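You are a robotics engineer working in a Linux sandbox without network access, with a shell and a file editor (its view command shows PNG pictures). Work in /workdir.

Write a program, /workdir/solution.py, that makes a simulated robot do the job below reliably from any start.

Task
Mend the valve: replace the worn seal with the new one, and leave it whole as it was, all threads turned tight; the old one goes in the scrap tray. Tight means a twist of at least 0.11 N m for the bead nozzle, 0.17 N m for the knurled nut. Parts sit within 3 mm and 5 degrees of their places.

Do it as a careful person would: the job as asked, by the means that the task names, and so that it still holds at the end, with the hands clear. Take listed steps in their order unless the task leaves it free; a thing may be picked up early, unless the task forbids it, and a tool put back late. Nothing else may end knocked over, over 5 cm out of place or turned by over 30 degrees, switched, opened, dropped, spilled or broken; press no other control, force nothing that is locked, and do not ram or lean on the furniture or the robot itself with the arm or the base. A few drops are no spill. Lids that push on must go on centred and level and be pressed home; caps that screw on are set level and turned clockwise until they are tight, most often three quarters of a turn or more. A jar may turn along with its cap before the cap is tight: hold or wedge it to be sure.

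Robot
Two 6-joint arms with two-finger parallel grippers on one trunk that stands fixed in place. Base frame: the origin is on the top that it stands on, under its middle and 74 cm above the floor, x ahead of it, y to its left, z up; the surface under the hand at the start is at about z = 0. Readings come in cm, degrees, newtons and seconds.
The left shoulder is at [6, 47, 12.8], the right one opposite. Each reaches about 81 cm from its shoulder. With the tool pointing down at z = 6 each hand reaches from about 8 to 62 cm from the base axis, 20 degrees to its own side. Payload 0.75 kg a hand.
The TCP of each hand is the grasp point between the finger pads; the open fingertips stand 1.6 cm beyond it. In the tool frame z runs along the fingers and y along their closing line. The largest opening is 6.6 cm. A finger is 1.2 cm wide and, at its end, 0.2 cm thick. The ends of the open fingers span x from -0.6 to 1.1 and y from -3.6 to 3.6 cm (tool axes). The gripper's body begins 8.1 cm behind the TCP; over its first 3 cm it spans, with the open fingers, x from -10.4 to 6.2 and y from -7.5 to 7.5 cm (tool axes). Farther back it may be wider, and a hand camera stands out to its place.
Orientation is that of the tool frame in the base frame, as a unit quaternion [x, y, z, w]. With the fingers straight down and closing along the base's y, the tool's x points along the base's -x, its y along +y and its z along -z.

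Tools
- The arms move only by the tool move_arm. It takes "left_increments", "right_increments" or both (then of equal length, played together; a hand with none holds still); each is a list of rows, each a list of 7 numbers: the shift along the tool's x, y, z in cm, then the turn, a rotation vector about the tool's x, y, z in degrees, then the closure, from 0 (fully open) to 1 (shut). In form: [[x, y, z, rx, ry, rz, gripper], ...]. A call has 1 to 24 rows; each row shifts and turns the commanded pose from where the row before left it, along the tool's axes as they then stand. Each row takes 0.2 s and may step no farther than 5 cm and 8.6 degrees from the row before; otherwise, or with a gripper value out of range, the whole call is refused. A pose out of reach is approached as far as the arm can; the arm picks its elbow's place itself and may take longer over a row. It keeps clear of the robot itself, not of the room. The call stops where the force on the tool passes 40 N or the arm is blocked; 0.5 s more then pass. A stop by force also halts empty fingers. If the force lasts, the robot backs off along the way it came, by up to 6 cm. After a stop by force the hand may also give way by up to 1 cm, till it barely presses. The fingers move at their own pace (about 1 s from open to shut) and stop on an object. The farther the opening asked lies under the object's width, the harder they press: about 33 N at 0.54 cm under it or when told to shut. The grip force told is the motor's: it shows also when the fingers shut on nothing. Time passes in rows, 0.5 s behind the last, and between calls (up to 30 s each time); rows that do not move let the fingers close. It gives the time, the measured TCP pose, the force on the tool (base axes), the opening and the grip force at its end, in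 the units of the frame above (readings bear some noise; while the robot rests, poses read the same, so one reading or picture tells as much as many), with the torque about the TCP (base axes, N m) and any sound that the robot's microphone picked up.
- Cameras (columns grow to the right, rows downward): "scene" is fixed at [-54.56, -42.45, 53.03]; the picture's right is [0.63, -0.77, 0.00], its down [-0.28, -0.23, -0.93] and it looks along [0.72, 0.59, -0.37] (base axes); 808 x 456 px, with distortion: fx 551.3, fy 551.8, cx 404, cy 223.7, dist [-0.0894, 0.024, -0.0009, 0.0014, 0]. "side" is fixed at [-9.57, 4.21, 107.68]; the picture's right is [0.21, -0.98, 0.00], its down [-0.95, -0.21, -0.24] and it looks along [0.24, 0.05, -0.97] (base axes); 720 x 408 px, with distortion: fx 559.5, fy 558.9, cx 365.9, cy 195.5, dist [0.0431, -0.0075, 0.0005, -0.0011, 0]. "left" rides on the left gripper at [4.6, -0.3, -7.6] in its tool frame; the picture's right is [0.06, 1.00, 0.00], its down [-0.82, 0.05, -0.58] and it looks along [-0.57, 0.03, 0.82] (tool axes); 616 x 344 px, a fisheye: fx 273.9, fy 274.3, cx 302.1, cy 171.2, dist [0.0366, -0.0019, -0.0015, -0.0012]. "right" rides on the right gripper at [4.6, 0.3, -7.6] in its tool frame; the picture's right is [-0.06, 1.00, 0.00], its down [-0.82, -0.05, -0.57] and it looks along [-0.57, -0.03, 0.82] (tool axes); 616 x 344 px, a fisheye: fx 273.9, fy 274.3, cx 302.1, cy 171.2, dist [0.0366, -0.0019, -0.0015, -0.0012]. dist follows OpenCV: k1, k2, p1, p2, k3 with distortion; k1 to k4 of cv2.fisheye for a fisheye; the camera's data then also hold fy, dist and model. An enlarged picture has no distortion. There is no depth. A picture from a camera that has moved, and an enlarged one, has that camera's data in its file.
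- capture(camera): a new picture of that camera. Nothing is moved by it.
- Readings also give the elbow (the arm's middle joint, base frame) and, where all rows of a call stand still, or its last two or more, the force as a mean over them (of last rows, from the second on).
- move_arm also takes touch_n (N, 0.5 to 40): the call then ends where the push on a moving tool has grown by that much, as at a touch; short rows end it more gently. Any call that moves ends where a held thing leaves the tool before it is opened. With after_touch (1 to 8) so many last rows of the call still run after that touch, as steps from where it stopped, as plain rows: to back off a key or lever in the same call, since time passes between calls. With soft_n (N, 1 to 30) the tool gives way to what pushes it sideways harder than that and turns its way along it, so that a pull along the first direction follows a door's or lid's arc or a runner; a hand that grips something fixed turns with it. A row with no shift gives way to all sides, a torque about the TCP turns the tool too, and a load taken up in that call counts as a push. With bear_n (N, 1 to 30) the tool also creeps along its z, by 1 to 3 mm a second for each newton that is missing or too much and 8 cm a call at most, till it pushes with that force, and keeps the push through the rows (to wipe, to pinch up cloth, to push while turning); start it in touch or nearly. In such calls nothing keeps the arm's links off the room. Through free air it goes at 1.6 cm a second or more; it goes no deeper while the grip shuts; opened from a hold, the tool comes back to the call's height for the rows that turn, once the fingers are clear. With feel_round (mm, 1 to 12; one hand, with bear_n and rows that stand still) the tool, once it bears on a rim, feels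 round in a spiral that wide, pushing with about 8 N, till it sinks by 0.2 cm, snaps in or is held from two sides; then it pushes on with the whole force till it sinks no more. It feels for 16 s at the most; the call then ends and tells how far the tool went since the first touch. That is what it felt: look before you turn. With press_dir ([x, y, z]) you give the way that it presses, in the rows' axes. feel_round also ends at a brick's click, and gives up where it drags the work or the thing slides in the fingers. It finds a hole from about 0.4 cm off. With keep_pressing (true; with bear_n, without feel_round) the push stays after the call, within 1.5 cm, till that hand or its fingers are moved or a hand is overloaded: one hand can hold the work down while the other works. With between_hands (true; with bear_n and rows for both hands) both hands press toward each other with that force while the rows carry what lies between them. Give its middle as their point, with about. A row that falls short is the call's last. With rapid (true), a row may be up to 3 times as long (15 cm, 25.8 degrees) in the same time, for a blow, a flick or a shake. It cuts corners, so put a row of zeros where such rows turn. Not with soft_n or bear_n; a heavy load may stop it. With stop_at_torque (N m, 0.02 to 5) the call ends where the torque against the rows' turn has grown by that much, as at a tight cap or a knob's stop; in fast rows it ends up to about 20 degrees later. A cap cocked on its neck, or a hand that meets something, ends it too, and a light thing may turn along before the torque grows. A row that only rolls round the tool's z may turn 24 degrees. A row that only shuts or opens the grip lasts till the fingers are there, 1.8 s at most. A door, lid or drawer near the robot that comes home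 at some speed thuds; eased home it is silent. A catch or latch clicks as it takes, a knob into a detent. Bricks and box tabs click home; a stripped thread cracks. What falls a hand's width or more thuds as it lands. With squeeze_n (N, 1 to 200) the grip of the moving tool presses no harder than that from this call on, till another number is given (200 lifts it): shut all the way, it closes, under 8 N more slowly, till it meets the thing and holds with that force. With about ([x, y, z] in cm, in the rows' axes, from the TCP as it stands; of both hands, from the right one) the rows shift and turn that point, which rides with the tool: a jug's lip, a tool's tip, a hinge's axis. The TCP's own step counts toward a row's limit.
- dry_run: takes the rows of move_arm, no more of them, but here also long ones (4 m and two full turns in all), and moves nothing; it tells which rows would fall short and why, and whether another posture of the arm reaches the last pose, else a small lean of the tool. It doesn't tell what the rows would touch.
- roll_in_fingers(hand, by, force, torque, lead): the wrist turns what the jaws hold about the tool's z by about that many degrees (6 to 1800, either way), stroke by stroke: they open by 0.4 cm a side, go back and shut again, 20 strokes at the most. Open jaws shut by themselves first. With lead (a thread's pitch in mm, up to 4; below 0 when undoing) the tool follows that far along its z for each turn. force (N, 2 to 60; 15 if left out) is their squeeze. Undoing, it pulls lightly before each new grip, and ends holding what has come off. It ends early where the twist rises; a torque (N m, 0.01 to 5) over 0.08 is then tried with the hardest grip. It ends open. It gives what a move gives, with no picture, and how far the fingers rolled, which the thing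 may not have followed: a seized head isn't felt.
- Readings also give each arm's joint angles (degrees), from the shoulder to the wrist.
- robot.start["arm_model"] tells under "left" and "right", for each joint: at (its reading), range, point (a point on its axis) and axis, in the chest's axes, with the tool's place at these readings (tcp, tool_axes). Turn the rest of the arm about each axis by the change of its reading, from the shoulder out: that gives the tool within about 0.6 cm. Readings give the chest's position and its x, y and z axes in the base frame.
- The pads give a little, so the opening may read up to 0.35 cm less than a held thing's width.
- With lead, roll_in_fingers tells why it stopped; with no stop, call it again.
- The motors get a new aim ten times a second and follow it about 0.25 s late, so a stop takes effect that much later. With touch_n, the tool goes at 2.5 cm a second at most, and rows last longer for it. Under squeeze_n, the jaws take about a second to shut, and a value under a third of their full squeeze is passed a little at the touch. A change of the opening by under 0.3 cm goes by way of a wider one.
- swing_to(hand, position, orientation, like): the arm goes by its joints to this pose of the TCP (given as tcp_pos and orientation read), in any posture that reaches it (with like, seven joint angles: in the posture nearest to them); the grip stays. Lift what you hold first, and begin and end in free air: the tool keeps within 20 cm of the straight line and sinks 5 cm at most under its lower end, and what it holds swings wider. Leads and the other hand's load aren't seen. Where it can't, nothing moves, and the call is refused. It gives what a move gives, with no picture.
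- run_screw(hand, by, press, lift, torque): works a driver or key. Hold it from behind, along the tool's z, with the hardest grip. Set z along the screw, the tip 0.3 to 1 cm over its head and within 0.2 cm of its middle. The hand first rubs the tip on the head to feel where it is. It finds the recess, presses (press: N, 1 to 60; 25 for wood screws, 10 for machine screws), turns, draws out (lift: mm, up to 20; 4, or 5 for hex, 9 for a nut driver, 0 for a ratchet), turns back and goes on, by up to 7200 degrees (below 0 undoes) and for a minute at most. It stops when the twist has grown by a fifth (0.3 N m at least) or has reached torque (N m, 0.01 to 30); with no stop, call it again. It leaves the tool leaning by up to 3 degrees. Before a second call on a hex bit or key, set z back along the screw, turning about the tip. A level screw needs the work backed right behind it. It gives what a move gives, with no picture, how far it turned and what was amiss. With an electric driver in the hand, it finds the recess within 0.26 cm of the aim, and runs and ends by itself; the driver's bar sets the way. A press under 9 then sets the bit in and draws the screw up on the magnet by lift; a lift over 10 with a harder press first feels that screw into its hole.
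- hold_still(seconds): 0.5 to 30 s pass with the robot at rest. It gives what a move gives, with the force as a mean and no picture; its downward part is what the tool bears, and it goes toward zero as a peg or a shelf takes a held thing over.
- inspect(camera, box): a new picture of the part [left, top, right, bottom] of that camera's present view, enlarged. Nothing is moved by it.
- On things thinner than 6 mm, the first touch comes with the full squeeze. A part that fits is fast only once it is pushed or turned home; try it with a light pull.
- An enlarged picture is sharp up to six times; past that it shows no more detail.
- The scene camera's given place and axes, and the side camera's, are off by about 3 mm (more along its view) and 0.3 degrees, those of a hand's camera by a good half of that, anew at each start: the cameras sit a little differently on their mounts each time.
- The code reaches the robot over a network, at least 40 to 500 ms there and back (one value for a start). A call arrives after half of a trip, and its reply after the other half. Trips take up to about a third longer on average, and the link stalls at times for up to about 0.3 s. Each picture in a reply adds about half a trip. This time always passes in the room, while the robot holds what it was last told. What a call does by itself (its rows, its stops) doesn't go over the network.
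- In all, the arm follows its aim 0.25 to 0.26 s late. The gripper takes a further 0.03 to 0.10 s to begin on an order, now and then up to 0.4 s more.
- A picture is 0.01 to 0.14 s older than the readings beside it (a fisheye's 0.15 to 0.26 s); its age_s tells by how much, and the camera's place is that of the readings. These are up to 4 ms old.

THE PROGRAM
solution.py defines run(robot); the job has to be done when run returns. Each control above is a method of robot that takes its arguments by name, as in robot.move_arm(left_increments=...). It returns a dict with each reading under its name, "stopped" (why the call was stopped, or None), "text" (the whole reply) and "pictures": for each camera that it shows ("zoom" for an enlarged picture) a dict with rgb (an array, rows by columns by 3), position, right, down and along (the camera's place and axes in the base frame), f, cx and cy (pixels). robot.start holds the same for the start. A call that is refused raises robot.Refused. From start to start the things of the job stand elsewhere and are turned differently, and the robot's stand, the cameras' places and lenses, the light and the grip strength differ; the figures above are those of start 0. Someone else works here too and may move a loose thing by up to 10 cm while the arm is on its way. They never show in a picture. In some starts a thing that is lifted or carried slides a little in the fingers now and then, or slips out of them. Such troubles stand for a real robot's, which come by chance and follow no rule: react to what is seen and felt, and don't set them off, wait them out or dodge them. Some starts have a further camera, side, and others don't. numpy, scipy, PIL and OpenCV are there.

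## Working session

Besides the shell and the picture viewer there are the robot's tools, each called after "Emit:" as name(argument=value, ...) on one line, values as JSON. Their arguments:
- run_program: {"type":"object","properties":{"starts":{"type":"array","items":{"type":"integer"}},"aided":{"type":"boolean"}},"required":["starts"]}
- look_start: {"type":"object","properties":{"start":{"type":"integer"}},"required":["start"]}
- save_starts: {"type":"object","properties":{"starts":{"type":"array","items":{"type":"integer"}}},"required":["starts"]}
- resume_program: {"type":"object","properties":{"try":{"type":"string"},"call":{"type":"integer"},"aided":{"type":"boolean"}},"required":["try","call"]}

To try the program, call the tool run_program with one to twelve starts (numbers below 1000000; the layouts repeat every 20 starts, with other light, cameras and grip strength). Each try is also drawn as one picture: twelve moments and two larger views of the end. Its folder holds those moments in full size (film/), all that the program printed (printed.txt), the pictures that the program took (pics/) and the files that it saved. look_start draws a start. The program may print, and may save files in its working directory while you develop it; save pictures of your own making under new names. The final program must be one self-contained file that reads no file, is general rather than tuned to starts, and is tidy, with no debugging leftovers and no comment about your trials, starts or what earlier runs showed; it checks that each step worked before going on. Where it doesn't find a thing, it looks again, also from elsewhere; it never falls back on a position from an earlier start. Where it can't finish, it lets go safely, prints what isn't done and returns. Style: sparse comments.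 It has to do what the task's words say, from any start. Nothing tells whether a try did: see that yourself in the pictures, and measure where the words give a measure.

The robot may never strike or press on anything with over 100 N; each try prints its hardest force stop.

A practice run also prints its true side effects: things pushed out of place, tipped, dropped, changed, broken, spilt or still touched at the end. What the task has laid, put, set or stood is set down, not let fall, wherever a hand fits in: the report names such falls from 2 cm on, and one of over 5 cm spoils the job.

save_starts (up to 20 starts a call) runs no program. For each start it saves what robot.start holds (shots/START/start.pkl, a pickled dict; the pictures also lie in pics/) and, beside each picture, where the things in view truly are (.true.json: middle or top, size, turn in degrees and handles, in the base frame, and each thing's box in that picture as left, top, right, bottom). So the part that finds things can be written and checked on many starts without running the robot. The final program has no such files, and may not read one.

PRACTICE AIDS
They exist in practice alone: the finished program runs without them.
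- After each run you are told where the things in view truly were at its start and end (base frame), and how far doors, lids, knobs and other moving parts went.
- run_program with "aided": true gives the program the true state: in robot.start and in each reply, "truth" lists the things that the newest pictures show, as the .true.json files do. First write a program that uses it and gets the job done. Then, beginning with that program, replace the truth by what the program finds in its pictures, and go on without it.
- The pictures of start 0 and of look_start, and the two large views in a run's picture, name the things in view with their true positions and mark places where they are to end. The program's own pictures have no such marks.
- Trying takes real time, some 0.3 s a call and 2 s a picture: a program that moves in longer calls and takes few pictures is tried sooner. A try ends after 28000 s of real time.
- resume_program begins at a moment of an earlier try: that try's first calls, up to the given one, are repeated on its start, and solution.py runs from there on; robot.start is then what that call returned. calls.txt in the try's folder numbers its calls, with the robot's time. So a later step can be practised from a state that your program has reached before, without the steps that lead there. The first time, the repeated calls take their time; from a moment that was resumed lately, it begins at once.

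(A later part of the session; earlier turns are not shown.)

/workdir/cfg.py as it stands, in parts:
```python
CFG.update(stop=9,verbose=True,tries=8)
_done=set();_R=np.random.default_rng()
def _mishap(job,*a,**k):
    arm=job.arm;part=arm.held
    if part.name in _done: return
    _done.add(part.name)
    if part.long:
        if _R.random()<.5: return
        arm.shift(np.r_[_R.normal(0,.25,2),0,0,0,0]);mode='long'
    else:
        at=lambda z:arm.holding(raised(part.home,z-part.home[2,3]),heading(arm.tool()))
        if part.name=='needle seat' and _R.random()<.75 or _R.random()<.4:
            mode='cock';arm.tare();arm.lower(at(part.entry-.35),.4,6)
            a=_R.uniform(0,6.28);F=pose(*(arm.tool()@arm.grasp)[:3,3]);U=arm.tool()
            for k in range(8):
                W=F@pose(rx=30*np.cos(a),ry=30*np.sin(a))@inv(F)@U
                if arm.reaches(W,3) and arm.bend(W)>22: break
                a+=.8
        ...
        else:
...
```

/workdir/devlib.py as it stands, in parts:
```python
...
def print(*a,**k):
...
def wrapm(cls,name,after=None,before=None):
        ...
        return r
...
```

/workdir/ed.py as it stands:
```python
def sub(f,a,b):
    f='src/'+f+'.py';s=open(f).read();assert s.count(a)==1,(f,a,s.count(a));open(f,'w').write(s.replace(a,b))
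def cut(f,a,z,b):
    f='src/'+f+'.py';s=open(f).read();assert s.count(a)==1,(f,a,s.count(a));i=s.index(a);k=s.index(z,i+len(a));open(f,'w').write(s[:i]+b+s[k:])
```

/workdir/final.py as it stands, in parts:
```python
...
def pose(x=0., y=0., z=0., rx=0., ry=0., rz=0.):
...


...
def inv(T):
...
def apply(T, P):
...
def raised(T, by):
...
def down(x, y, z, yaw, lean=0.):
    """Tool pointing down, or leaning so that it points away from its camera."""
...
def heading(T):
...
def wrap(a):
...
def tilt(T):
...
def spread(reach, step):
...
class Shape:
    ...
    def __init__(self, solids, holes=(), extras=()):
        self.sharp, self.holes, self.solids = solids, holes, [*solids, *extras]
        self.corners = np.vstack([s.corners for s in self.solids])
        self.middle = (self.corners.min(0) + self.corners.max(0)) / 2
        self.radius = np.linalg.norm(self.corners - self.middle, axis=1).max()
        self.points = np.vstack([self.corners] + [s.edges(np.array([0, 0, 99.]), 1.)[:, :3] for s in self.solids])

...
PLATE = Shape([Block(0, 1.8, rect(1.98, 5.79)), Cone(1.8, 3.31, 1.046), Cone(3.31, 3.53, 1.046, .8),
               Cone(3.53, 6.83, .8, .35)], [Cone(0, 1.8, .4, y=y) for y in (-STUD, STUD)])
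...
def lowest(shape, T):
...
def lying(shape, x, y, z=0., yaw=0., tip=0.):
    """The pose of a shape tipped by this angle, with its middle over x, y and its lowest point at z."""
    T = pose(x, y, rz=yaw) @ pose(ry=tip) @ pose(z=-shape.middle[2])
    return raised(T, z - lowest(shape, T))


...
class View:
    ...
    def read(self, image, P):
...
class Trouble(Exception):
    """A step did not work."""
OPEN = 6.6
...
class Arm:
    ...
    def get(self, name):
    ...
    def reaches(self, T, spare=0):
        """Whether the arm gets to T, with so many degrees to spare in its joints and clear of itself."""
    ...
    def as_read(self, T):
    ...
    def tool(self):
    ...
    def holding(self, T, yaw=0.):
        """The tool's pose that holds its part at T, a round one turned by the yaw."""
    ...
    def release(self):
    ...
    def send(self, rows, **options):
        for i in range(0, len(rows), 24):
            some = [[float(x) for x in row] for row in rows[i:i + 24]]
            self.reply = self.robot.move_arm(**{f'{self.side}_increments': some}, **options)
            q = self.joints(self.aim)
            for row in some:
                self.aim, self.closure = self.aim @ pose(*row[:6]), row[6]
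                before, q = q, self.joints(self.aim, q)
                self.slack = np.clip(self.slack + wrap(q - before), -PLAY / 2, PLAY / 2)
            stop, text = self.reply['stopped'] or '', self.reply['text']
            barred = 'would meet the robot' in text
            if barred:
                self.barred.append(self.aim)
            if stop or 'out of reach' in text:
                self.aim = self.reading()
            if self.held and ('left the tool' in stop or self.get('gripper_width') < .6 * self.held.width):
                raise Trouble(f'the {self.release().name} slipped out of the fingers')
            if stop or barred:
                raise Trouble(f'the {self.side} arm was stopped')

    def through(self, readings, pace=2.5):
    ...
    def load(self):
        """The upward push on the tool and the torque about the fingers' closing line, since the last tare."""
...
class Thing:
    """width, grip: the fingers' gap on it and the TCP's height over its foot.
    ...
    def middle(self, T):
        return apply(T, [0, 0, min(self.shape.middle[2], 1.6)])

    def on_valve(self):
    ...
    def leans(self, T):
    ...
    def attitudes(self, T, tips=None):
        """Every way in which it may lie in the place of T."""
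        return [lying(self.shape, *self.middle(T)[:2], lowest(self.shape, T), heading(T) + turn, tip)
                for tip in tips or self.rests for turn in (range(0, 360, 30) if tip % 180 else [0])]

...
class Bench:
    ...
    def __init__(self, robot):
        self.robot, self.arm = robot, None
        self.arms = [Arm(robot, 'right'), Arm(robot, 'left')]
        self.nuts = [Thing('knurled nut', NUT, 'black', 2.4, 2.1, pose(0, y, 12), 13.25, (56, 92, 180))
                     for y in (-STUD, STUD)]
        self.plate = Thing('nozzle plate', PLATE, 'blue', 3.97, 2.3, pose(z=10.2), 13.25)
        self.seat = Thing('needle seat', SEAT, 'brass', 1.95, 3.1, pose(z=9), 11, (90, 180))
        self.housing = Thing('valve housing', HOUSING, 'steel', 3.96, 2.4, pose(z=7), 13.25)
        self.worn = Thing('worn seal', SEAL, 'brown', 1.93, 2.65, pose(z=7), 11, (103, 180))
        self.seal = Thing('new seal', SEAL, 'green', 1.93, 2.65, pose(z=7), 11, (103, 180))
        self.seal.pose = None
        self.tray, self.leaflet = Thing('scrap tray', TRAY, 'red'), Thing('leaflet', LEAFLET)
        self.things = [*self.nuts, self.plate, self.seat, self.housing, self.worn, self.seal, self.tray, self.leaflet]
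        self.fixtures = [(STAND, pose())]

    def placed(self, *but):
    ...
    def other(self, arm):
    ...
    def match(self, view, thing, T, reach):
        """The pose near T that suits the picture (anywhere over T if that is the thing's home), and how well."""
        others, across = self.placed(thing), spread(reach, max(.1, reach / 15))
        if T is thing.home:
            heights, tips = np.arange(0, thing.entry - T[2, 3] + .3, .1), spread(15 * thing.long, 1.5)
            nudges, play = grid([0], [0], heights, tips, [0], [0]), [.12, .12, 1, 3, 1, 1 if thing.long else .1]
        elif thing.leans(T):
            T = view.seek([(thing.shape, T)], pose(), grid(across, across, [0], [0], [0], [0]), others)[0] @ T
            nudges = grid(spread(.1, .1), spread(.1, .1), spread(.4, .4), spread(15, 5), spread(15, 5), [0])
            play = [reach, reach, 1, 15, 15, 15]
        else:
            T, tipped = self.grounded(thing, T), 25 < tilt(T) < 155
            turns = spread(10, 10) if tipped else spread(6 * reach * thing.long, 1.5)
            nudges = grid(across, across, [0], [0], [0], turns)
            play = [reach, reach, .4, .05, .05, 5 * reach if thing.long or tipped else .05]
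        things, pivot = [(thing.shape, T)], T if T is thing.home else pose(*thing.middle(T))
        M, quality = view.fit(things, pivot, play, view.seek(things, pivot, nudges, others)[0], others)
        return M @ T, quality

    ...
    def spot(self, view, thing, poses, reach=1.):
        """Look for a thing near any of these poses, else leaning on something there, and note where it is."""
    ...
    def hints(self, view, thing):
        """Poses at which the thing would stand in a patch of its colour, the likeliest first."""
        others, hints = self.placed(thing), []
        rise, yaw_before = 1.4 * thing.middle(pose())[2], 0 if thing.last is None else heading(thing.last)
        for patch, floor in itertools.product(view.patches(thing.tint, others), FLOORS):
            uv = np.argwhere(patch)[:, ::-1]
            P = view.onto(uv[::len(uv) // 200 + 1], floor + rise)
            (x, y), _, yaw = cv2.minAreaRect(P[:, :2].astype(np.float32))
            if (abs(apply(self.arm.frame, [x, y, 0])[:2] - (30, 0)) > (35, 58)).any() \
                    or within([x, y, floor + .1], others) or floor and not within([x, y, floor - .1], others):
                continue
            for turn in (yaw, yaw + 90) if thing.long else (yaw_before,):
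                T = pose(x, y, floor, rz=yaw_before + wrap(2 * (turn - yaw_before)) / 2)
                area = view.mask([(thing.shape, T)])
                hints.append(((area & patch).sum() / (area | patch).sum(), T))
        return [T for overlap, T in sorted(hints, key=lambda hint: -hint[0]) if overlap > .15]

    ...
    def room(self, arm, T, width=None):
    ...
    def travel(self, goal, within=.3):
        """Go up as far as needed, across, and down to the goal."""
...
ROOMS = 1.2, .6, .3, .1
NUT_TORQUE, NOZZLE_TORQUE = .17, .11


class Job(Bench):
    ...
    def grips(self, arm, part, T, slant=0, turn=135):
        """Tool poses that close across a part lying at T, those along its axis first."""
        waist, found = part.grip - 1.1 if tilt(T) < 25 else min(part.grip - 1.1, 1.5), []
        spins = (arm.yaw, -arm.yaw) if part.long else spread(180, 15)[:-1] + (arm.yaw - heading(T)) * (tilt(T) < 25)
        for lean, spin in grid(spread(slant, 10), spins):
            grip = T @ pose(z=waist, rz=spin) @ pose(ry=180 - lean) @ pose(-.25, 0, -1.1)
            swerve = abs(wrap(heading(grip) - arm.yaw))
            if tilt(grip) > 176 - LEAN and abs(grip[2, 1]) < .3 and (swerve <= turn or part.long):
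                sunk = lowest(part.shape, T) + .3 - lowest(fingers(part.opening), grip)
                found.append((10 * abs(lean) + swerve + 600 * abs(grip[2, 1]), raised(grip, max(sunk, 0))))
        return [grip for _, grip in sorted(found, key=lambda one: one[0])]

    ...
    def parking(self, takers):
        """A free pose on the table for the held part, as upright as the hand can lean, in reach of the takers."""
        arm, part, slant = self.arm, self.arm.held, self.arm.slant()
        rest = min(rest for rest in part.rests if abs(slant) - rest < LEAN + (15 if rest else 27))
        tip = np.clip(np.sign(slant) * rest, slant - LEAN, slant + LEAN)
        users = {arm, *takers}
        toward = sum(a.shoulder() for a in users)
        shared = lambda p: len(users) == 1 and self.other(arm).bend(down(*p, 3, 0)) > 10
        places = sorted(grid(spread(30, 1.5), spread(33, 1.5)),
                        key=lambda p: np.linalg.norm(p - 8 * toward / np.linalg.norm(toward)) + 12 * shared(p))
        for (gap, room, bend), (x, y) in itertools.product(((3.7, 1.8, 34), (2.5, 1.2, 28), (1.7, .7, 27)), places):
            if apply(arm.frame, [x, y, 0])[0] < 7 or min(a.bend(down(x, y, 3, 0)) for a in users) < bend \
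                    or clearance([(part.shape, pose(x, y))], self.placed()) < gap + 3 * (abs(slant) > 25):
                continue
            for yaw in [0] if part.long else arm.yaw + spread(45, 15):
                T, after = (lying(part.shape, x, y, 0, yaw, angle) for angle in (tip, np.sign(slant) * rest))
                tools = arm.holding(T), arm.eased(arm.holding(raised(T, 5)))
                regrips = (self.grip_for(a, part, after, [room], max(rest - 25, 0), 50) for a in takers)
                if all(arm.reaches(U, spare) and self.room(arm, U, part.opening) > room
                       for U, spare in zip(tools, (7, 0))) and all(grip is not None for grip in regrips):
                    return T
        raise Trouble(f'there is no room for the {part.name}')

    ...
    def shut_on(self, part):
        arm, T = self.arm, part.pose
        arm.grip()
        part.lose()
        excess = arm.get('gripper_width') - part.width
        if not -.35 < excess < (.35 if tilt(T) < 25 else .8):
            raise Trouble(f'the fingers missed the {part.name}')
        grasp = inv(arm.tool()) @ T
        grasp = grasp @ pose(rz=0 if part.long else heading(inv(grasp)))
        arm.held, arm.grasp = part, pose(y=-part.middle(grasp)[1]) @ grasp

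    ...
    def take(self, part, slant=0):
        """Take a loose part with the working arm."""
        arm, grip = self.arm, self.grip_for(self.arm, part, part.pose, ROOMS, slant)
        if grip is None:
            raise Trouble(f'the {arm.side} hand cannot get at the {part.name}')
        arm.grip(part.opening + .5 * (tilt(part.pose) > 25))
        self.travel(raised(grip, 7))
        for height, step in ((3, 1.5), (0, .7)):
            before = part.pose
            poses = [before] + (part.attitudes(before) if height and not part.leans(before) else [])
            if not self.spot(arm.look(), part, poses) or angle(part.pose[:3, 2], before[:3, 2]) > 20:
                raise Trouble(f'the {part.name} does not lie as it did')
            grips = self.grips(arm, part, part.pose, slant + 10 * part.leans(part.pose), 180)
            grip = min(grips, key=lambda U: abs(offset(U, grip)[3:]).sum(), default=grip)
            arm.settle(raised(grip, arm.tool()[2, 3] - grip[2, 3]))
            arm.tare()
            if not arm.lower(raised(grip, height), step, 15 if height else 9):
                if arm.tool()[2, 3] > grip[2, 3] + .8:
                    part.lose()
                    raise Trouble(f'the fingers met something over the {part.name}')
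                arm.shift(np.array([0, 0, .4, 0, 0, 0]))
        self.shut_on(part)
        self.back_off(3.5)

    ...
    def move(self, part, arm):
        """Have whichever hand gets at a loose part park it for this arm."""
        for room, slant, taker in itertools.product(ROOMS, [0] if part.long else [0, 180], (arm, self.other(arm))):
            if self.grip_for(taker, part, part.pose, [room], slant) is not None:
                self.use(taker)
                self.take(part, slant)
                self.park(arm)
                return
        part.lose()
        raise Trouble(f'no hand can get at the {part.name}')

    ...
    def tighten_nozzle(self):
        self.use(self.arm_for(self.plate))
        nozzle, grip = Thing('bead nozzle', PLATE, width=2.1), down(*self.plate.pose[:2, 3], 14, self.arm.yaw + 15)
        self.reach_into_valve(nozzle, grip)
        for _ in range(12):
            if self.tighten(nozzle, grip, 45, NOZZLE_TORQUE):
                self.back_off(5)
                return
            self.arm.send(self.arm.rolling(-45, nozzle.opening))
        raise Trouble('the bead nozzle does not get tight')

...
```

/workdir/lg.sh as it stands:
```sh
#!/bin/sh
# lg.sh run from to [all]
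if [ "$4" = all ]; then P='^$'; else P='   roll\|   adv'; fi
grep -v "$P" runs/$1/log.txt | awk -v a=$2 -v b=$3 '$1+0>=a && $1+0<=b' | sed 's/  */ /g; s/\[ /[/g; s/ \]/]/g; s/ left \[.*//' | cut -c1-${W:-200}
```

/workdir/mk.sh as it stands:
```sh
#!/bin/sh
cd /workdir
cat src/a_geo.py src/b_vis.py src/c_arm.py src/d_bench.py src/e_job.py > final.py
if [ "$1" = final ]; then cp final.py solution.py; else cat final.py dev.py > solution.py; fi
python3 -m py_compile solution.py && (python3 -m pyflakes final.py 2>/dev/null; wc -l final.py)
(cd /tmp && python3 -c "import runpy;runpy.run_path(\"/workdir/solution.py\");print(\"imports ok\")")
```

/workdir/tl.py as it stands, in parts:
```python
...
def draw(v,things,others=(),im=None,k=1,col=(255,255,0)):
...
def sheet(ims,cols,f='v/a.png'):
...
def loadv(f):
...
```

```bash
cd /workdir && python3 - <<'E'
from ed import *
sub('a_geo',"""        self.radius = np.linalg.norm(self.corners - self.middle, axis=1).max()
""","""        self.heart = np.array([0, 0, min(self.middle[2], 1.6)])
        self.radius = np.linalg.norm(self.corners - self.middle, axis=1).max()
""")
sub('a_geo',"""with its middle over x, y and its lowest point at z.\"\"\"
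    T = pose(x, y, rz=yaw) @ pose(ry=tip) @ pose(z=-shape.middle[2])
""","""with its heart over x, y and its lowest point at z.\"\"\"
    T = pose(x, y, rz=yaw) @ pose(ry=tip) @ pose(*-shape.heart)
""")
sub('c_arm',"self.get('gripper_width') < .6 * self.held.width","self.get('gripper_width') < 1.2")
sub('d_bench',"""        return apply(T, [0, 0, min(self.shape.middle[2], 1.6)])
""","""        return apply(T, self.shape.heart)

    def toppled(self, T):
        \"\"\"Whether it is the plate lying on its side, to be taken by its nozzle like a round part.\"\"\"
        return self.long and tilt(T) > 60
""")
sub('d_bench',"""for turn in (range(0, 360, 30) if tip % 180 else [0])]""","""for turn in (range(0, 360, 180 if self.long else 30) if tip % 180 else [0])]""")
sub('d_bench',"""        return [lying(self.shape, *self.middle(T)[:2], lowest(self.shape, T), heading(T) + turn, tip)
                for tip in tips or self.rests for turn in (range(0, 360, 180 if self.long else 30) if tip % 180 else [0])]""",
"""        turns = range(0, 360, 180 if self.long else 30)
        return [lying(self.shape, *self.middle(T)[:2], lowest(self.shape, T), heading(T) + turn, tip)
                for tip in tips or self.rests for turn in (turns if tip % 180 else [0])]""")
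sub('d_bench',"3.97, 2.3, pose(z=10.2), 13.25)","3.97, 2.3, pose(z=10.2), 13.25, (90, 108))")
sub('d_bench',"turns = spread(10, 10) if tipped else spread(6 * reach * thing.long, 1.5)","turns = spread(6 * reach, 1.5) if thing.long else spread(10 * tipped, 10)")
sub('d_bench',"""        rise, yaw_before = 1.4 * thing.middle(pose())[2], 0 if thing.last is None else heading(thing.last)
""","""        rise, yaw_before = 1.4 * thing.shape.heart[2], 0 if thing.last is None else heading(thing.last)
""")
sub('d_bench',"""            for turn in (yaw, yaw + 90) if thing.long else (yaw_before,):
                T = pose(x, y, floor, rz=yaw_before + wrap(2 * (turn - yaw_before)) / 2)
""","""            for turn in (wrap(2 * yaw) / 2, wrap(2 * yaw + 180) / 2) if thing.long else (yaw_before,):
                T = pose(x, y, floor, rz=turn)
""")
sub('e_job',"""NUT_TORQUE, NOZZLE_TORQUE = .17, .11
""","""NUT_TORQUE, NOZZLE_TORQUE = .17, .11
NOZZLE_WIDTH, NOZZLE_WAIST = 2.1, 2.7
""")
cut('e_job',"""        waist, found = part.grip - 1.1 if""","""        for lean, spin in""","""        upright, long, found = tilt(T) < 25, part.long and not part.toppled(T), []
        waist = NOZZLE_WAIST if part.toppled(T) else part.grip - 1.1 if upright else min(part.grip - 1.1, 1.5)
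        spins = (arm.yaw, -arm.yaw) if long else spread(180, 15)[:-1] + (arm.yaw - heading(T)) * upright
""")
sub('e_job',"(swerve <= turn or part.long)","(swerve <= turn or long)")
sub('e_job',"for yaw in [0] if part.long else arm.yaw + spread(45, 15):","for yaw in [0] if abs(arm.grasp[1, 1]) < .5 else arm.yaw + spread(45, 15):")
sub('e_job',"excess = arm.get('gripper_width') - part.width\n","excess = arm.get('gripper_width') - (NOZZLE_WIDTH if part.toppled(T) else part.width)\n")
sub('e_job',"grasp = grasp @ pose(rz=0 if part.long else heading(inv(grasp)))","grasp = grasp @ pose(rz=0 if part.long and not part.toppled(T) else heading(inv(grasp)))")
sub('e_job',"if height and not part.leans(before) else [])","if height and not (part.long or part.leans(before)) else [])")
sub('e_job',"itertools.product(ROOMS, [0] if part.long else [0, 180], (arm, self.other(arm))):","itertools.product(ROOMS, (0, 80 if part.long else 180), (arm, self.other(arm))):")
sub('e_job',"""        nozzle, grip = Thing('bead nozzle', PLATE, width=2.1), down(*self.plate.pose[:2, 3], 14, self.arm.yaw + 15)
""","""        nozzle = Thing('bead nozzle', PLATE, width=NOZZLE_WIDTH)
        grip = down(*self.plate.pose[:2, 3], 14, self.arm.yaw + 15)
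""")
E
awk 'length>120{print FILENAME": "FNR": "length}' src/*.py
cat > cfg_plate.py <<'E'
CFG.update(stop=99,verbose=True,tries=5)
_R=np.random.default_rng();_arm=[False]
def _mishap(job,*a,**k):
    arm=job.arm;part=arm.held
    if part is not job.plate or not _arm[0]: return
    _arm[0]=False
    T=job.parking([arm]);T=pose(*T[:2,3],_R.uniform(5,9),rz=_R.uniform(-70,70))
    try: job.travel(arm.holding(T))
    except Trouble: job.travel(arm.holding(pose(*T[:3,3])))
    U=arm.tool();s=_R.choice([-1,1])
    if not arm.reaches(U@pose(rx=s*45),3): s=-s
    arm.through([arm.aim@pose(rx=s*_R.uniform(35,48))])
    arm.release();arm.grip(OPEN);log('TESTDROP',part.name)
    arm.through([arm.aim@pose(z=-4)]);arm.through([arm.as_read(raised(U,6))])
    raise Trouble('test drop')
def _steps(job):
    P=functools.partial;S=_old(job)[:4]
    for i in range(3):
        S+=[('arm',lambda:_arm.__setitem__(0,True)),('off',P(job.take_off,job.plate)),('lay',P(job.lay_out,job.plate)),('on',P(job.put_on,job.plate))]
    return S
_old=Job.steps;Job.steps=_steps
CFG['late']=lambda:wrapm(Job,'park',None,_mishap)
E
cp cfg_plate.py cfg.py && ./mk.sh
cat > t39.py <<'E'
from tl import *
st=pickle.load(open('shots/11/start.pkl','rb'))
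class R:
    start=st;Refused=KeyError
ims=[]
for l in open('runs/038_start10/log.txt'):
    if ' spot nozzle plate' in l and 231<int(l.split()[0])<450:
        n=int(l.split()[0]);v=loadv(f'runs/038_start10/v{n:04d}.pkl')
        job=Job(R());job.arm=job.arms[0];job.arm.frame=v.d['frame']
        for t,T in zip(job.things,v.d['poses']): t.pose=T
        c=job.plate;c.pose=None;c.last=c.home
        H=job.hints(v,c)
        if not H: print(n,'no hints');continue
        t=time.time();ok=job.spot(v,c,c.attitudes(H[0]),1.5)
        print(n,H[0][:3,3],heading(H[0]),ok,ok and (c.middle(c.pose),tilt(c.pose),heading(c.pose),job.match(v,c,c.pose,.3)[1]),time.time()-t)
        ims.append(cv2.resize(draw(v,[(PLATE,c.pose)],job.placed(c)) if ok else v.rgb.copy(),(480,304)))
sheet(ims[:9],3)
E
python3 t39.py
```

```text
1551 final.py
imports ok
238 [ 6.03 -1.23  0.  ] 0.47161421179771423 False False 5.99907660484314
244 [19.43 -0.18  0.  ] 3.3221452236175537 True (array([18.59, -1.03,  1.91]), np.float64(108.00698250371951), np.float64(-176.31202163724163), np.float64(0.6613615848427007)) 6.967548847198486
247 [19.41 -0.31  0.  ] 3.653066635131836 True (array([18.59, -1.03,  1.91]), np.float64(108.00563107378186), np.float64(-176.2888522553131), np.float64(0.6697837115548064)) 6.625667333602905
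255 [19.37 -0.19  0.  ] 4.138570785522462 True (array([18.61, -1.04,  1.95]), np.float64(108.00241416309522), np.float64(-176.39357589929853), np.float64(0.7053241562441837)) 6.551968812942505
258 [19.37 -0.26  0.  ] 3.4928441047668457 True (array([18.61, -1.04,  1.94]), np.float64(108.00002532376656), np.float64(-176.4018565383915), np.float64(0.7075382342303954)) 8.04896593093872
264 [19.33 -0.35  0.  ] 4.584809303283691 True (array([18.61, -1.01,  1.93]), np.float64(108.0012977704176), np.float64(-176.37445735405464), np.float64(0.7013950127469875)) 5.360762596130371
267 [19.34 -0.26  0.  ] 3.992870807647704 True (array([18.61, -1.02,  1.92]), np.float64(108.00058577460834), np.float64(-176.40650279387248), np.float64(0.7141993390702234)) 5.296311616897583
273 [19.41 -0.36  0.  ] 3.6110506057739253 True (array([18.61, -1.  ,  1.94]), np.float64(108.00180168569203), np.float64(-176.38307972221344), np.float64(0.7170567902520019)) 5.309339761734009
276 [19.33 -0.33  0.  ] 3.5485157966613765 True (array([18.57, -1.02,  1.92]), np.float64(107.99966459205379), np.float64(-176.39592386359269), np.float64(0.7128980150678812)) 6.07033109664917
282 [19.4  -0.32  0.  ] 4.251584529876709 True (array([18.61, -1.03,  1.95]), np.float64(108.00206202001192), np.float64(-176.41528501290065), np.float64(0.700445711743271)) 4.632966041564941
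285 [19.42 -0.36  0.  ] 3.6115851402282715 True (array([18.61, -1.04,  1.94]), np.float64(108.00319477226199), np.float64(-176.37526033782433), np.float64(0.7111311888967943)) 4.261413812637329
294 [19.36 -0.4   0.  ] 3.0016834735870352 True (array([18.6 , -1.07,  1.96]), np.float64(108.00642491857353), np.float64(-176.4192362275162), np.float64(0.7070024364002058)) 4.253461837768555
297 [19.33 -0.4   0.  ] 4.391942024230957 True (array([18.59, -1.1 ,  1.99]), np.float64(108.00794834498458), np.float64(-176.39895263779673), np.float64(0.6950928165600146)) 5.2286529541015625
303 [18.92 -0.8   0.  ] 5.359658718109131 True (array([18.6 , -1.  ,  1.92]), np.float64(108.02182257392755), np.float64(-176.5284194073131), np.float64(0.7270831541040248)) 4.601024389266968
306 [18.91 -0.96  0.  ] 5.559720039367676 True (array([18.6, -1. ,  1.9]), np.float64(108.02859433720774), np.float64(-176.51316207613564), np.float64(0.7284631752766533)) 4.551450252532959
321 [19.39 -0.13  0.  ] 2.6480157375335693 True (array([18.6 , -1.01,  1.93]), np.float64(107.99982094398388), np.float64(-176.25891357042323), np.float64(0.6917698649571398)) 5.2238476276397705
324 [19.37 -0.14  0.  ] 3.772745132446289 True (array([18.59, -1.02,  1.95]), np.float64(107.99753456100406), np.float64(-176.26679541614774), np.float64(0.7116925244997838)) 5.783820867538452
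332 [19.35 -0.13  0.  ] 3.9449341297149663 True (array([18.6 , -1.04,  1.97]), np.float64(107.9998645857814), np.float64(-176.37566473532547), np.float64(0.7192633329439108)) 4.6997387409210205
335 [19.37 -0.26  0.  ] 3.821139812469482 True (array([18.6 , -1.03,  1.97]), np.float64(107.9989438435382), np.float64(-176.3622468873994), np.float64(0.7138312805189073)) 4.560715675354004
347 no hints
353 [19.42 -0.23  0.  ] 3.6257610321044926 True (array([18.6 , -1.02,  1.92]), np.float64(108.00621010818996), np.float64(-176.32703011943494), np.float64(0.664651644389888)) 4.838972330093384
356 [19.34 -0.2   0.  ] 3.718798398971558 True (array([18.59, -1.01,  1.92]), np.float64(108.00311444036747), np.float64(-176.32433437994123), np.float64(0.6765795030186295)) 5.039289474487305
364 [19.37 -0.4   0.  ] 3.367828369140624 True (array([18.6 , -1.03,  1.96]), np.float64(108.00250426040635), np.float64(-176.41191813073783), np.float64(0.7048984129523179)) 5.135287284851074
367 [19.36 -0.32  0.  ] 3.8960080146789555 True (array([18.6 , -1.03,  1.95]), np.float64(108.00101169161054), np.float64(-176.40258145312637), np.float64(0.7166789640233978)) 6.584787130355835
373 [19.36 -0.26  0.  ] 3.671967267990113 True (array([18.58, -1.02,  1.94]), np.float64(108.00231301312577), np.float64(-176.3873443522845), np.float64(0.7089539967217228)) 5.864576578140259
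376 [19.36 -0.26  0.  ] 3.6454670429229736 True (array([18.6 , -1.02,  1.95]), np.float64(108.00096698263437), np.float64(-176.36360432472165), np.float64(0.7244811484008701)) 7.416807174682617
382 [19.38 -0.34  0.  ] 3.1534430980682364 True (array([18.59, -1.05,  1.91]), np.float64(108.0014342200587), np.float64(-176.37477606603517), np.float64(0.7114747123380973)) 4.95127272605896
385 [19.39 -0.24  0.  ] 2.5367636680603027 True (array([18.61, -1.02,  1.9 ]), np.float64(108.00329190923713), np.float64(-176.40538531321343), np.float64(0.6949718895710725)) 4.767321825027466
391 [19.34 -0.18  0.  ] 2.7784557342529297 True (array([18.57, -1.03,  1.96]), np.float64(108.00181539320049), np.float64(-176.4561019712726), np.float64(0.7013043684259043)) 6.124241352081299
394 [19.32 -0.31  0.  ] 3.953699350357056 True (array([18.59, -1.04,  1.96]), np.float64(108.00286927827214), np.float64(-176.4197842242668), np.float64(0.7051473545043108)) 5.565178155899048
402 [19.41 -0.46  0.  ] 3.4124739170074463 True (array([18.58, -1.08,  2.01]), np.float64(108.00804996126203), np.float64(-176.40213510629104), np.float64(0.7032725533492188)) 6.664977312088013
405 [19.35 -0.41  0.  ] 3.95609712600708 True (array([18.61, -1.07,  1.99]), np.float64(108.00806622790479), np.float64(-176.41478152182486), np.float64(0.7058898642508973)) 5.383856773376465
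411 [18.88 -1.06  0.  ] 5.7449116706848145 True (array([18.55, -0.99,  1.94]), np.float64(108.02282861679615), np.float64(-176.53774624996873), np.float64(0.7289044593215301)) 5.152961492538452
414 [18.87 -0.73  0.  ] 5.269145965576172 True (array([18.55, -0.98,  1.93]), np.float64(108.02488677050324), np.float64(-176.5303873692884), np.float64(0.7195926822217323)) 5.190901279449463
429 [19.39 -0.25  0.  ] 3.6471023559570312 True (array([18.6 , -0.99,  1.9 ]), np.float64(108.00030548964472), np.float64(-176.18769413614103), np.float64(0.6260438633696318)) 4.900574207305908
432 [19.44 -0.19  0.  ] 3.245501279830932 True (array([18.6 , -1.01,  1.91]), np.float64(108.00186364662585), np.float64(-176.17357964108652), np.float64(0.6343123330743047)) 4.596806764602661
440 [19.4 -0.2  0. ] 3.5102393627166744 True (array([18.6 , -1.01,  1.95]), np.float64(107.99986986353679), np.float64(-176.3853201739044), np.float64(0.7222079726436667)) 4.506557464599609
443 [19.4  -0.29  0.  ] 3.2375223636627197 True (array([18.6 , -1.02,  1.96]), np.float64(107.99848876186063), np.float64(-176.38086070954702), np.float64(0.7089799220602238)) 4.938623428344727
```

View /workdir/v/a.png

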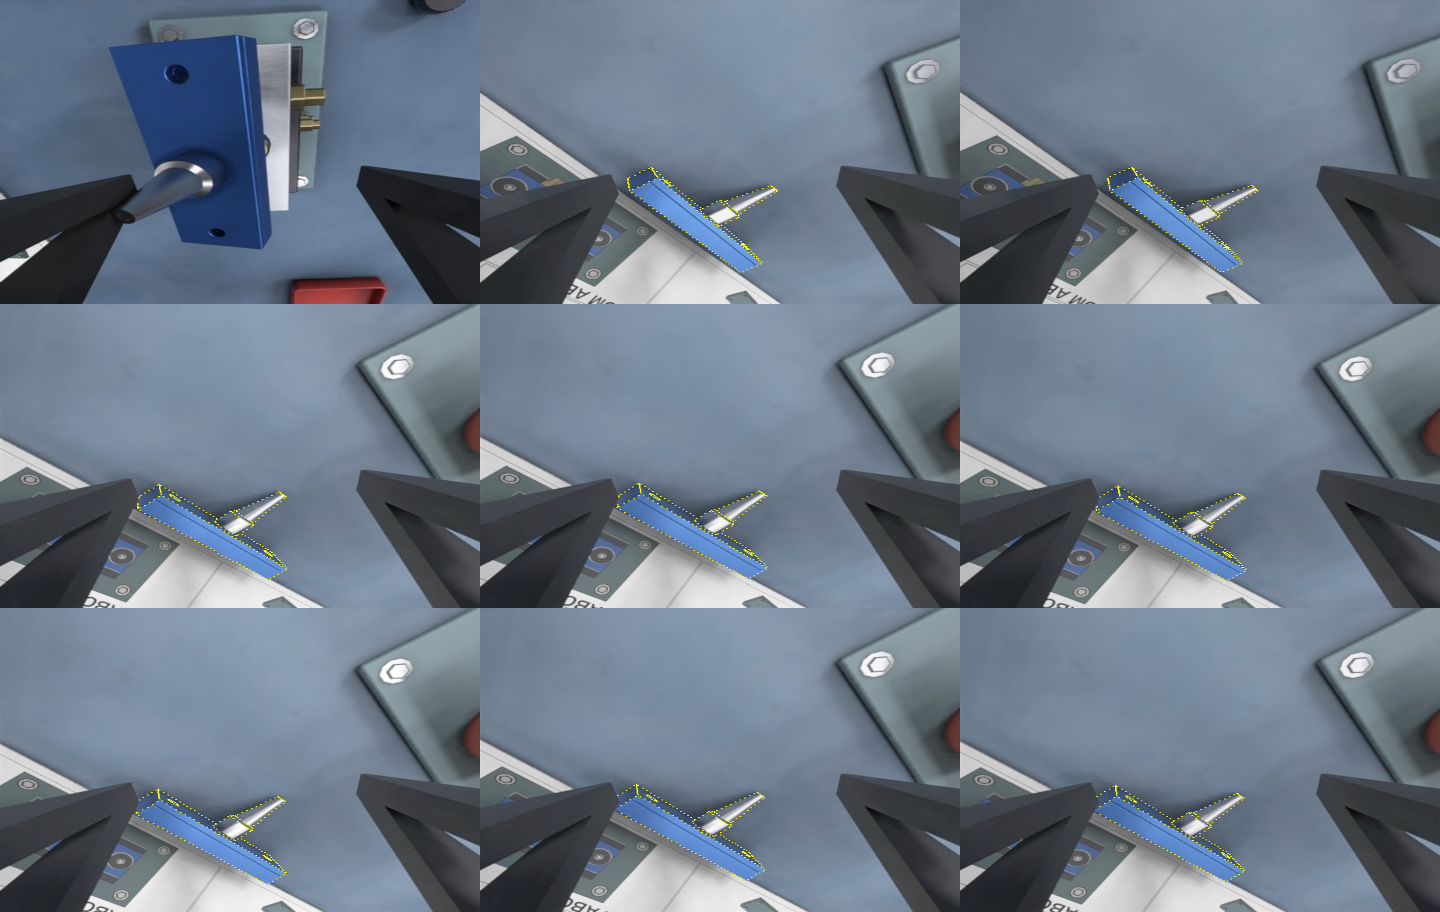

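Emit:
run_program(starts=[1,4,6,9,13,17], aided=true)

```text
start 1: the program ran to its end; ended at 711 s after 451 calls; force stops 0; side effects: none; picture: runs/040_start1/film.png
truly, at the start (base frame, cm): seal middle [22.7, -23.5, 1.0], turned 150.0 degrees; valve housing middle [25.2, -10.0, 8.6], turned -90.0 degrees; nozzle plate middle [26.0, -10.0, 11.6], turned -90.0 degrees; bead nozzle middle [26.0, -10.0, 14.5], turned -90.0 degrees; knurled nut middle [26.0, -5.4, 13.0], turned -90.0 degrees; knurled nut middle [26.0, -14.6, 13.0], turned -90.0 degrees; scrap tray top [17.5, 23.0, 0.4], turned -90.0 degrees; leaflet middle [51.0, -7.8, 13.3], turned -74.0 degrees; scrap tray middle [17.5, 23.0, 1.3], turned -90.0 degrees
truly, at the end (base frame, cm): seal middle [22.7, -23.5, 1.0], turned 150.0 degrees; valve housing middle [25.2, -10.0, 8.6], turned -90.0 degrees; nozzle plate middle [26.0, -10.1, 11.6], turned -90.0 degrees; bead nozzle middle [26.0, -10.1, 14.5], turned -90.0 degrees; knurled nut middle [12.7, -13.5, 1.0], turned -84.0 degrees; knurled nut middle [15.7, -19.2, 1.0], turned -119.0 degrees; scrap tray top [17.5, 23.0, 0.4], turned -90.0 degrees; scrap tray middle [17.5, 23.0, 1.3], turned -90.0 degrees
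215 Trouble: test drop.
305 Trouble: test drop.
390 Trouble: test drop.
451 done, real 922

start 4: the program ran to its end; ended at 836 s after 489 calls; force stops 0; side effects: none; picture: runs/040_start4/film.png
truly, at the start (base frame, cm): seal middle [32.2, -15.2, 1.0], turned 131.0 degrees; valve housing middle [25.2, 5.0, 8.6], turned -90.0 degrees; nozzle plate middle [26.0, 5.0, 11.6], turned -90.0 degrees; bead nozzle middle [26.0, 5.0, 14.5], turned -90.0 degrees; knurled nut middle [26.0, 9.6, 13.0], turned -90.0 degrees; knurled nut middle [26.0, 0.4, 13.0], turned -90.0 degrees; scrap tray top [17.5, 38.0, 0.4], turned -90.0 degrees; scrap tray middle [17.5, 38.0, 1.3], turned -90.0 degrees; leaflet middle [55.5, -2.3, 13.3], turned -78.0 degrees
truly, at the end (base frame, cm): seal middle [32.2, -15.2, 1.0], turned 131.0 degrees; valve housing middle [25.2, 5.0, 8.6], turned -90.0 degrees; nozzle plate middle [26.0, 5.1, 11.6], turned -90.0 degrees; bead nozzle middle [26.0, 5.1, 14.5], turned -90.0 degrees; knurled nut middle [20.0, 18.5, 1.0], turned -116.0 degrees; knurled nut middle [23.1, -11.6, 1.0], turned -50.0 degrees; scrap tray top [17.5, 38.0, 0.4], turned -90.0 degrees; scrap tray middle [17.5, 38.0, 1.3], turned -90.0 degrees
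221 Trouble: test drop.
250 Trouble: the nozzle plate slipped out of the fingers.
343 Trouble: test drop.
431 Trouble: test drop.
489 done, real 1032

start 6: the program ran to its end; ended at 1664 s after 609 calls; force stops 0; side effects: av nut0 on the floor; picture: runs/040_start6/film.png
truly, at the start (base frame, cm): seal middle [17.8, 7.3, 1.0], turned 51.0 degrees; valve housing middle [30.2, 5.0, 8.6], turned -90.0 degrees; nozzle plate middle [31.0, 5.0, 11.6], turned -90.0 degrees; bead nozzle middle [31.0, 5.0, 14.5], turned -90.0 degrees; knurled nut middle [31.0, 9.6, 13.0], turned -90.0 degrees; knurled nut middle [31.0, 0.4, 13.0], turned -90.0 degrees; scrap tray top [22.5, 38.0, 0.4], turned -90.0 degrees; leaflet middle [52.3, 16.4, 13.3], turned -96.0 degrees; scrap tray middle [22.5, 38.0, 1.3], turned -90.0 degrees
truly, at the end (base frame, cm): seal middle [17.8, 7.3, 1.0], turned 51.0 degrees; valve housing middle [30.2, 5.0, 8.6], turned -90.0 degrees; needle seat middle [31.0, 5.0, 10.2], turned -90.0 degrees; nozzle plate middle [18.9, 20.0, 1.4], turned -121.0 degrees; bead nozzle middle [18.9, 20.0, 4.3], turned -121.0 degrees; knurled nut middle [25.4, 277.0, -72.7], turned -87.0 degrees; knurled nut middle [28.1, -10.3, 1.0], turned -61.0 degrees; scrap tray top [22.4, 38.1, 0.4], turned -90.0 degrees; scrap tray middle [22.4, 38.1, 1.3], turned -90.0 degrees; leaflet middle [52.3, 16.4, 13.3], turned -96.0 degrees
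168 Trouble: the knurled nut slipped out of the fingers.
257 Trouble: the knurled nut is nowhere to be seen.
272 Trouble: the right arm has no free way.
432 Trouble: test drop.
524 Trouble: test drop.
609 step 13 AttributeError("'NoneType' object has no attribute 'long'") real 2014

start 9: the program ran to its end; ended at 924 s after 506 calls; force stops 0; side effects: none; picture: runs/040_start9/film.png
truly, at the start (base frame, cm): seal middle [22.3, -23.8, 1.0], turned 19.0 degrees; valve housing middle [25.2, -5.0, 8.6], turned -90.0 degrees; nozzle plate middle [26.0, -5.0, 11.6], turned -90.0 degrees; bead nozzle middle [26.0, -5.0, 14.5], turned -90.0 degrees; knurled nut middle [26.0, -0.4, 13.0], turned -90.0 degrees; knurled nut middle [26.0, -9.6, 13.0], turned -90.0 degrees; scrap tray top [17.5, 28.0, 0.4], turned -90.0 degrees; leaflet middle [46.2, -10.1, 13.3], turned -97.0 degrees; scrap tray middle [17.5, 28.0, 1.3], turned -90.0 degrees
truly, at the end (base frame, cm): seal middle [22.3, -23.8, 1.0], turned 19.0 degrees; valve housing middle [25.2, -5.0, 8.6], turned -90.0 degrees; nozzle plate middle [26.0, -5.1, 11.6], turned -90.0 degrees; bead nozzle middle [26.0, -5.1, 14.5], turned -90.0 degrees; knurled nut middle [29.3, -20.2, 1.0], turned -116.0 degrees; knurled nut middle [15.7, -14.3, 1.0], turned -102.0 degrees; scrap tray top [17.5, 28.0, 0.4], turned -90.0 degrees; scrap tray middle [17.5, 28.0, 1.3], turned -90.0 degrees; leaflet middle [46.2, -10.1, 13.3], turned -97.0 degrees
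218 Trouble: test drop.
309 Trouble: test drop.
440 Trouble: test drop.
506 done, real 1127

start 13: the program ran to its end; ended at 838 s after 476 calls; force stops 0; side effects: none; picture: runs/040_start13/film.png
truly, at the start (base frame, cm): seal middle [15.2, -18.8, 1.0], turned 122.0 degrees; valve housing middle [25.2, -5.0, 8.6], turned -90.0 degrees; nozzle plate middle [26.0, -5.0, 11.6], turned -90.0 degrees; bead nozzle middle [26.0, -5.0, 14.5], turned -90.0 degrees; knurled nut middle [26.0, -0.4, 13.0], turned -90.0 degrees; knurled nut middle [26.0, -9.6, 13.0], turned -90.0 degrees; scrap tray top [17.5, 28.0, 0.4], turned -90.0 degrees; leaflet middle [49.4, -3.8, 13.3], turned -99.0 degrees; scrap tray middle [17.5, 28.0, 1.3], turned -90.0 degrees
truly, at the end (base frame, cm): seal middle [15.2, -18.8, 1.0], turned 122.0 degrees; valve housing middle [25.2, -5.0, 8.6], turned -90.0 degrees; nozzle plate middle [25.9, -5.0, 11.6], turned -90.0 degrees; bead nozzle middle [25.9, -5.0, 14.5], turned -90.0 degrees; knurled nut middle [12.6, -12.9, 1.0], turned -92.0 degrees; knurled nut middle [21.5, -20.3, 1.0], turned -62.0 degrees; scrap tray top [17.5, 28.0, 0.4], turned -90.0 degrees; scrap tray middle [17.5, 28.0, 1.3], turned -90.0 degrees
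233 Trouble: test drop.
324 Trouble: test drop.
417 Trouble: test drop.
476 done, real 1026

start 17: the program ran to its end; ended at 826 s after 468 calls; force stops 0; side effects: none; picture: runs/040_start17/film.png
truly, at the start (base frame, cm): seal middle [19.0, -17.8, 1.0], turned -67.0 degrees; valve housing middle [30.2, -10.0, 8.6], turned -90.0 degrees; nozzle plate middle [31.0, -10.0, 11.6], turned -90.0 degrees; bead nozzle middle [31.0, -10.0, 14.5], turned -90.0 degrees; knurled nut middle [31.0, -5.4, 13.0], turned -90.0 degrees; knurled nut middle [31.0, -14.6, 13.0], turned -90.0 degrees; scrap tray top [22.5, 23.0, 0.4], turned -90.0 degrees; scrap tray middle [22.5, 23.0, 1.3], turned -90.0 degrees; leaflet middle [61.0, -19.0, 13.3], turned -88.0 degrees
truly, at the end (base frame, cm): seal middle [19.0, -17.8, 1.0], turned -67.0 degrees; valve housing middle [30.2, -10.0, 8.6], turned -90.0 degrees; nozzle plate middle [31.0, -9.9, 11.6], turned -90.0 degrees; bead nozzle middle [31.0, -9.9, 14.5], turned -90.0 degrees; knurled nut middle [29.5, -26.3, 1.0], turned -69.0 degrees; knurled nut middle [23.5, -23.5, 1.0], turned -92.0 degrees; scrap tray top [22.5, 23.0, 0.4], turned -90.0 degrees; scrap tray middle [22.5, 23.0, 1.3], turned -90.0 degrees
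229 Trouble: test drop.
317 Trouble: test drop.
412 Trouble: test drop.
468 done, real 1007
```

```bash
cd /workdir; for s in 1 4 6 9 13 17; do echo "== $s"; grep "spot nozzle plate True" runs/040_start$s/log.txt | awk '{for(i=1;i<=NF;i++) if($i=="tilt" && $(i+1)>20) printf "%s:%s ",$1,$(i+1)}'; echo; done; tail -22 runs/040_start6/log.txt | cut -c1-200; W=170 ./lg.sh 040_start6 140 275 | grep -v "travel\|  *lower\|grip None" | head -50
```

```text
== 1

== 4

== 6

== 9

== 13

== 17

  File "<string>", line 36, in g
  File "solution.py", line 705, in send
    raise Trouble(f'the {self.release().name} slipped out of the fingers')
<run_path>.Trouble: the nozzle plate slipped out of the fingers

During handling of the above exception, another exception occurred:

Traceback (most recent call last):
  File "<string>", line 100, in run
  File "solution.py", line 1535, in attempt
    step()
    ~~~~^^
  File "solution.py", line 1449, in take_off
    self.park(*self.arms * (part is self.worn))
    ~~~~~~~~~^^^^^^^^^^^^^^^^^^^^^^^^^^^^^^^^^^
  File "<string>", line 35, in g
  File "<string>", line 9, in _mishap
  File "solution.py", line 648, in holding
    return turned(T, 0 if self.held.long else yaw) @ inv(self.grasp)
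                          ^^^^^^^^^^^^^^
AttributeError: 'NoneType' object has no attribute 'long'
 609 1663.7 FAILED 04:01:03
 167 409.9 lift True p[0.03 4.61 14.29] t[0.2 -0.4] y-138.1 load [-1.9 0.01] F [-0.6, 1.3, -2.6] Mz 0.01 w 2.33 32.7
 167 409.9 >> put 
 168 413.4 STOP stopped in row 5 (left hand): the held thing left the tool; the commanded pose is now the measured one
 168 413.4 TEXT heard: thud
 168 413.4 !!!! Trouble: the knurled nut slipped out of the fingers.
 168 413.4 >> recover
 169 415.1 TEXT heard: thud, thud
 173 420.9 lift True p[-5.91 13.36 20.22] t[0.8 -1.] y-105.3 load [0.3 0.16] F [0.5, -2.4, -0.5] Mz 0.01 w 3.2 0.1
 173 420.9 >> search knurled nut
 176 424.6 hints knurled nut []
 178 424.6 hints knurled nut [array([-14.49, 32.76, 0.])]
 181 432.8 hints knurled nut [array([-15.18, 45.91, 0.])]
 185 441.7 spot knurled nut False 0.51 exp [-15.18 45.91 0.] TRUE [([-5.6, 272.0, -72.7], 3.0, 90), ([-2.9, -15.3, 1.0], 29.0, 0)]
 185 441.7 hints knurled nut []
 188 460.3 hints knurled nut [array([1.14, 45.05, 0.]), array([1.23, -18.88, 0.])]
 191 467.3 spot knurled nut False 0.08 exp [1.14 45.05 0.] TRUE [([-5.6, 272.0, -72.7], 3.0, 90), ([-2.9, -15.3, 1.0], 29.0, 0)]
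 191 467.3 >> rest left
 195 482.4 spot knurled nut False 0.13 exp [1.23 -18.88 0.] TRUE [([-5.6, 272.0, -72.7], 3.0, 90), ([-2.9, -15.3, 1.0], 29.0, 0)]
 195 482.4 >> rest right
 200 500.6 hints knurled nut [array([-12.82, -17.79, 0.]), array([-3.33, -19.17, 0.]), array([-1.78, -3. , 0.97])]
 200 500.6 >> rest left
 205 517.2 spot knurled nut False 0.07 exp [-12.82 -17.79 0.] TRUE [([-5.6, 272.0, -72.7], 3.0, 90), ([-2.9, -15.3, 1.0], 29.0, 0)]
 208 525.4 spot knurled nut False 0.33 exp [-3.33 -19.17 0.] TRUE [([-5.6, 272.0, -72.7], 3.0, 90), ([-2.9, -15.3, 1.0], 29.0, 0)]
 211 540.5 spot knurled nut False 0.0 exp [-1.78 -3. 0.97] TRUE [([-5.6, 272.0, -72.7], 3.0, 90), ([-2.9, -15.3, 1.0], 29.0, 0)]
 214 548.0 hints knurled nut [array([-15.23, -47.53, 0.]), array([-20.36, -42.25, 0.]), array([-8.98, 44.93, 0.])]
 217 553.1 spot knurled nut False 0.55 exp [-15.23 -47.53 0.] TRUE [([-5.6, 272.0, -72.7], 3.0, 90), ([-2.9, -15.3, 1.0], 29.0, 0)]
 220 571.4 spot knurled nut False 0.57 exp [-20.36 -42.25 0.] TRUE [([-5.6, 272.0, -72.7], 3.0, 90), ([-2.9, -15.3, 1.0], 29.0, 0)]
 220 571.4 >> rest right
 224 591.9 spot knurled nut False 0.26 exp [-8.98 44.93 0.] TRUE [([-5.6, 272.0, -72.7], 3.0, 90), ([-2.9, -15.3, 1.0], 29.0, 0)]
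 224 591.9 >> rest left
 228 606.6 hints knurled nut [array([-0.97, 38.42, 0.]), array([-5.18, 15.4 , 0.])]
 228 606.6 >> rest right
 232 617.7 spot knurled nut False 0.33 exp [-0.97 38.42 0.] TRUE [([-5.6, 272.0, -72.7], 3.0, 90), ([-2.9, -15.3, 1.0], 29.0, 0)]
 235 636.3 spot knurled nut False 0.12 exp [-5.18 15.4 0.] TRUE [([-5.6, 272.0, -72.7], 3.0, 90), ([-2.9, -15.3, 1.0], 29.0, 0)]
 238 645.9 hints knurled nut []
 238 645.9 >> rest left
 242 659.7 hints knurled nut []
 242 659.7 >> rest right
 246 671.8 hints knurled nut [array([-12.9 , -61.21, 0.]), array([-27.76, 12.74, 0.])]
 246 671.8 >> rest left
 250 683.2 spot knurled nut False 0.34 exp [-12.9 -61.21 0.] TRUE [([-5.6, 272.0, -72.7], 3.0, 90), ([-2.9, -15.3, 1.0], 29.0, 0)]
 250 683.2 >> rest right
 254 700.6 spot knurled nut False 0.12 exp [-27.76 12.74 0.] TRUE [([-5.6, 272.0, -72.7], 3.0, 90), ([-2.9, -15.3, 1.0], 29.0, 0)]
 257 712.4 hints knurled nut []
 257 712.4 !!!! Trouble: the knurled nut is nowhere to be seen.
 257 712.4 >> recover
 260 718.0 lift True p[-13.89 23.56 20.16] t[0.2 -0.5] y-90.1 load [0.7 -0.02] F [-0.6, -0.2, -2.2] Mz -0.03 w 4.49 0.1
 260 718.0 >> search knurled nut
 263 722.1 hints knurled nut [array([30.67, 6.43, 0.])]
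 266 729.3 spot knurled nut False 0.0 exp [30.67 6.43 0.] TRUE [([-5.6, 272.0, -72.7], 3.0, 90), ([-2.9, -15.3, 1.0], 29.0, 0)]
```

```bash
cd /workdir && python3 - <<'E'
s=open('cfg_plate.py').read()
s=s.replace("""    T=job.parking([arm]);T=pose(*T[:2,3],_R.uniform(5,9),rz=_R.uniform(-70,70))
    try: job.travel(arm.holding(T))
    except Trouble: job.travel(arm.holding(pose(*T[:3,3])))
    U=arm.tool();s=_R.choice([-1,1])
    if not arm.reaches(U@pose(rx=s*45),3): s=-s
    arm.through([arm.aim@pose(rx=s*_R.uniform(35,48))])
""","""    P=job.parking([arm])
    for k in range(200):
        T=pose(*P[:2,3]+_R.normal(0,2+k/30,2),_R.uniform(5.5,6.5),rz=_R.uniform(-80,80));U=arm.holding(T);a=_R.choice([-1,1])*_R.uniform(68,78)
        if all(arm.reaches(U@pose(rx=a*f),3) and job.room(arm,U@pose(rx=a*f))>1 for f in (0,.5,1)): break
    else: return
    job.travel(U);U=arm.tool()
    arm.through([raised(arm.as_read(U@pose(rx=a*f)),.5) for f in (.25,.5,.75,1)])
""").replace("arm.through([arm.aim@pose(z=-4)]);arm.through([arm.as_read(raised(U,6))])","arm.through([arm.aim@pose(z=-5)]);arm.through([raised(arm.aim,6)]);arm.through([arm.as_read(raised(U@pose(rx=a*f),9)) for f in (.75,.5,.25,0)])")
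open('cfg_plate.py','w').write(s)
E
cp cfg_plate.py cfg.py && ./mk.sh
```

```text
1551 final.py
imports ok
```

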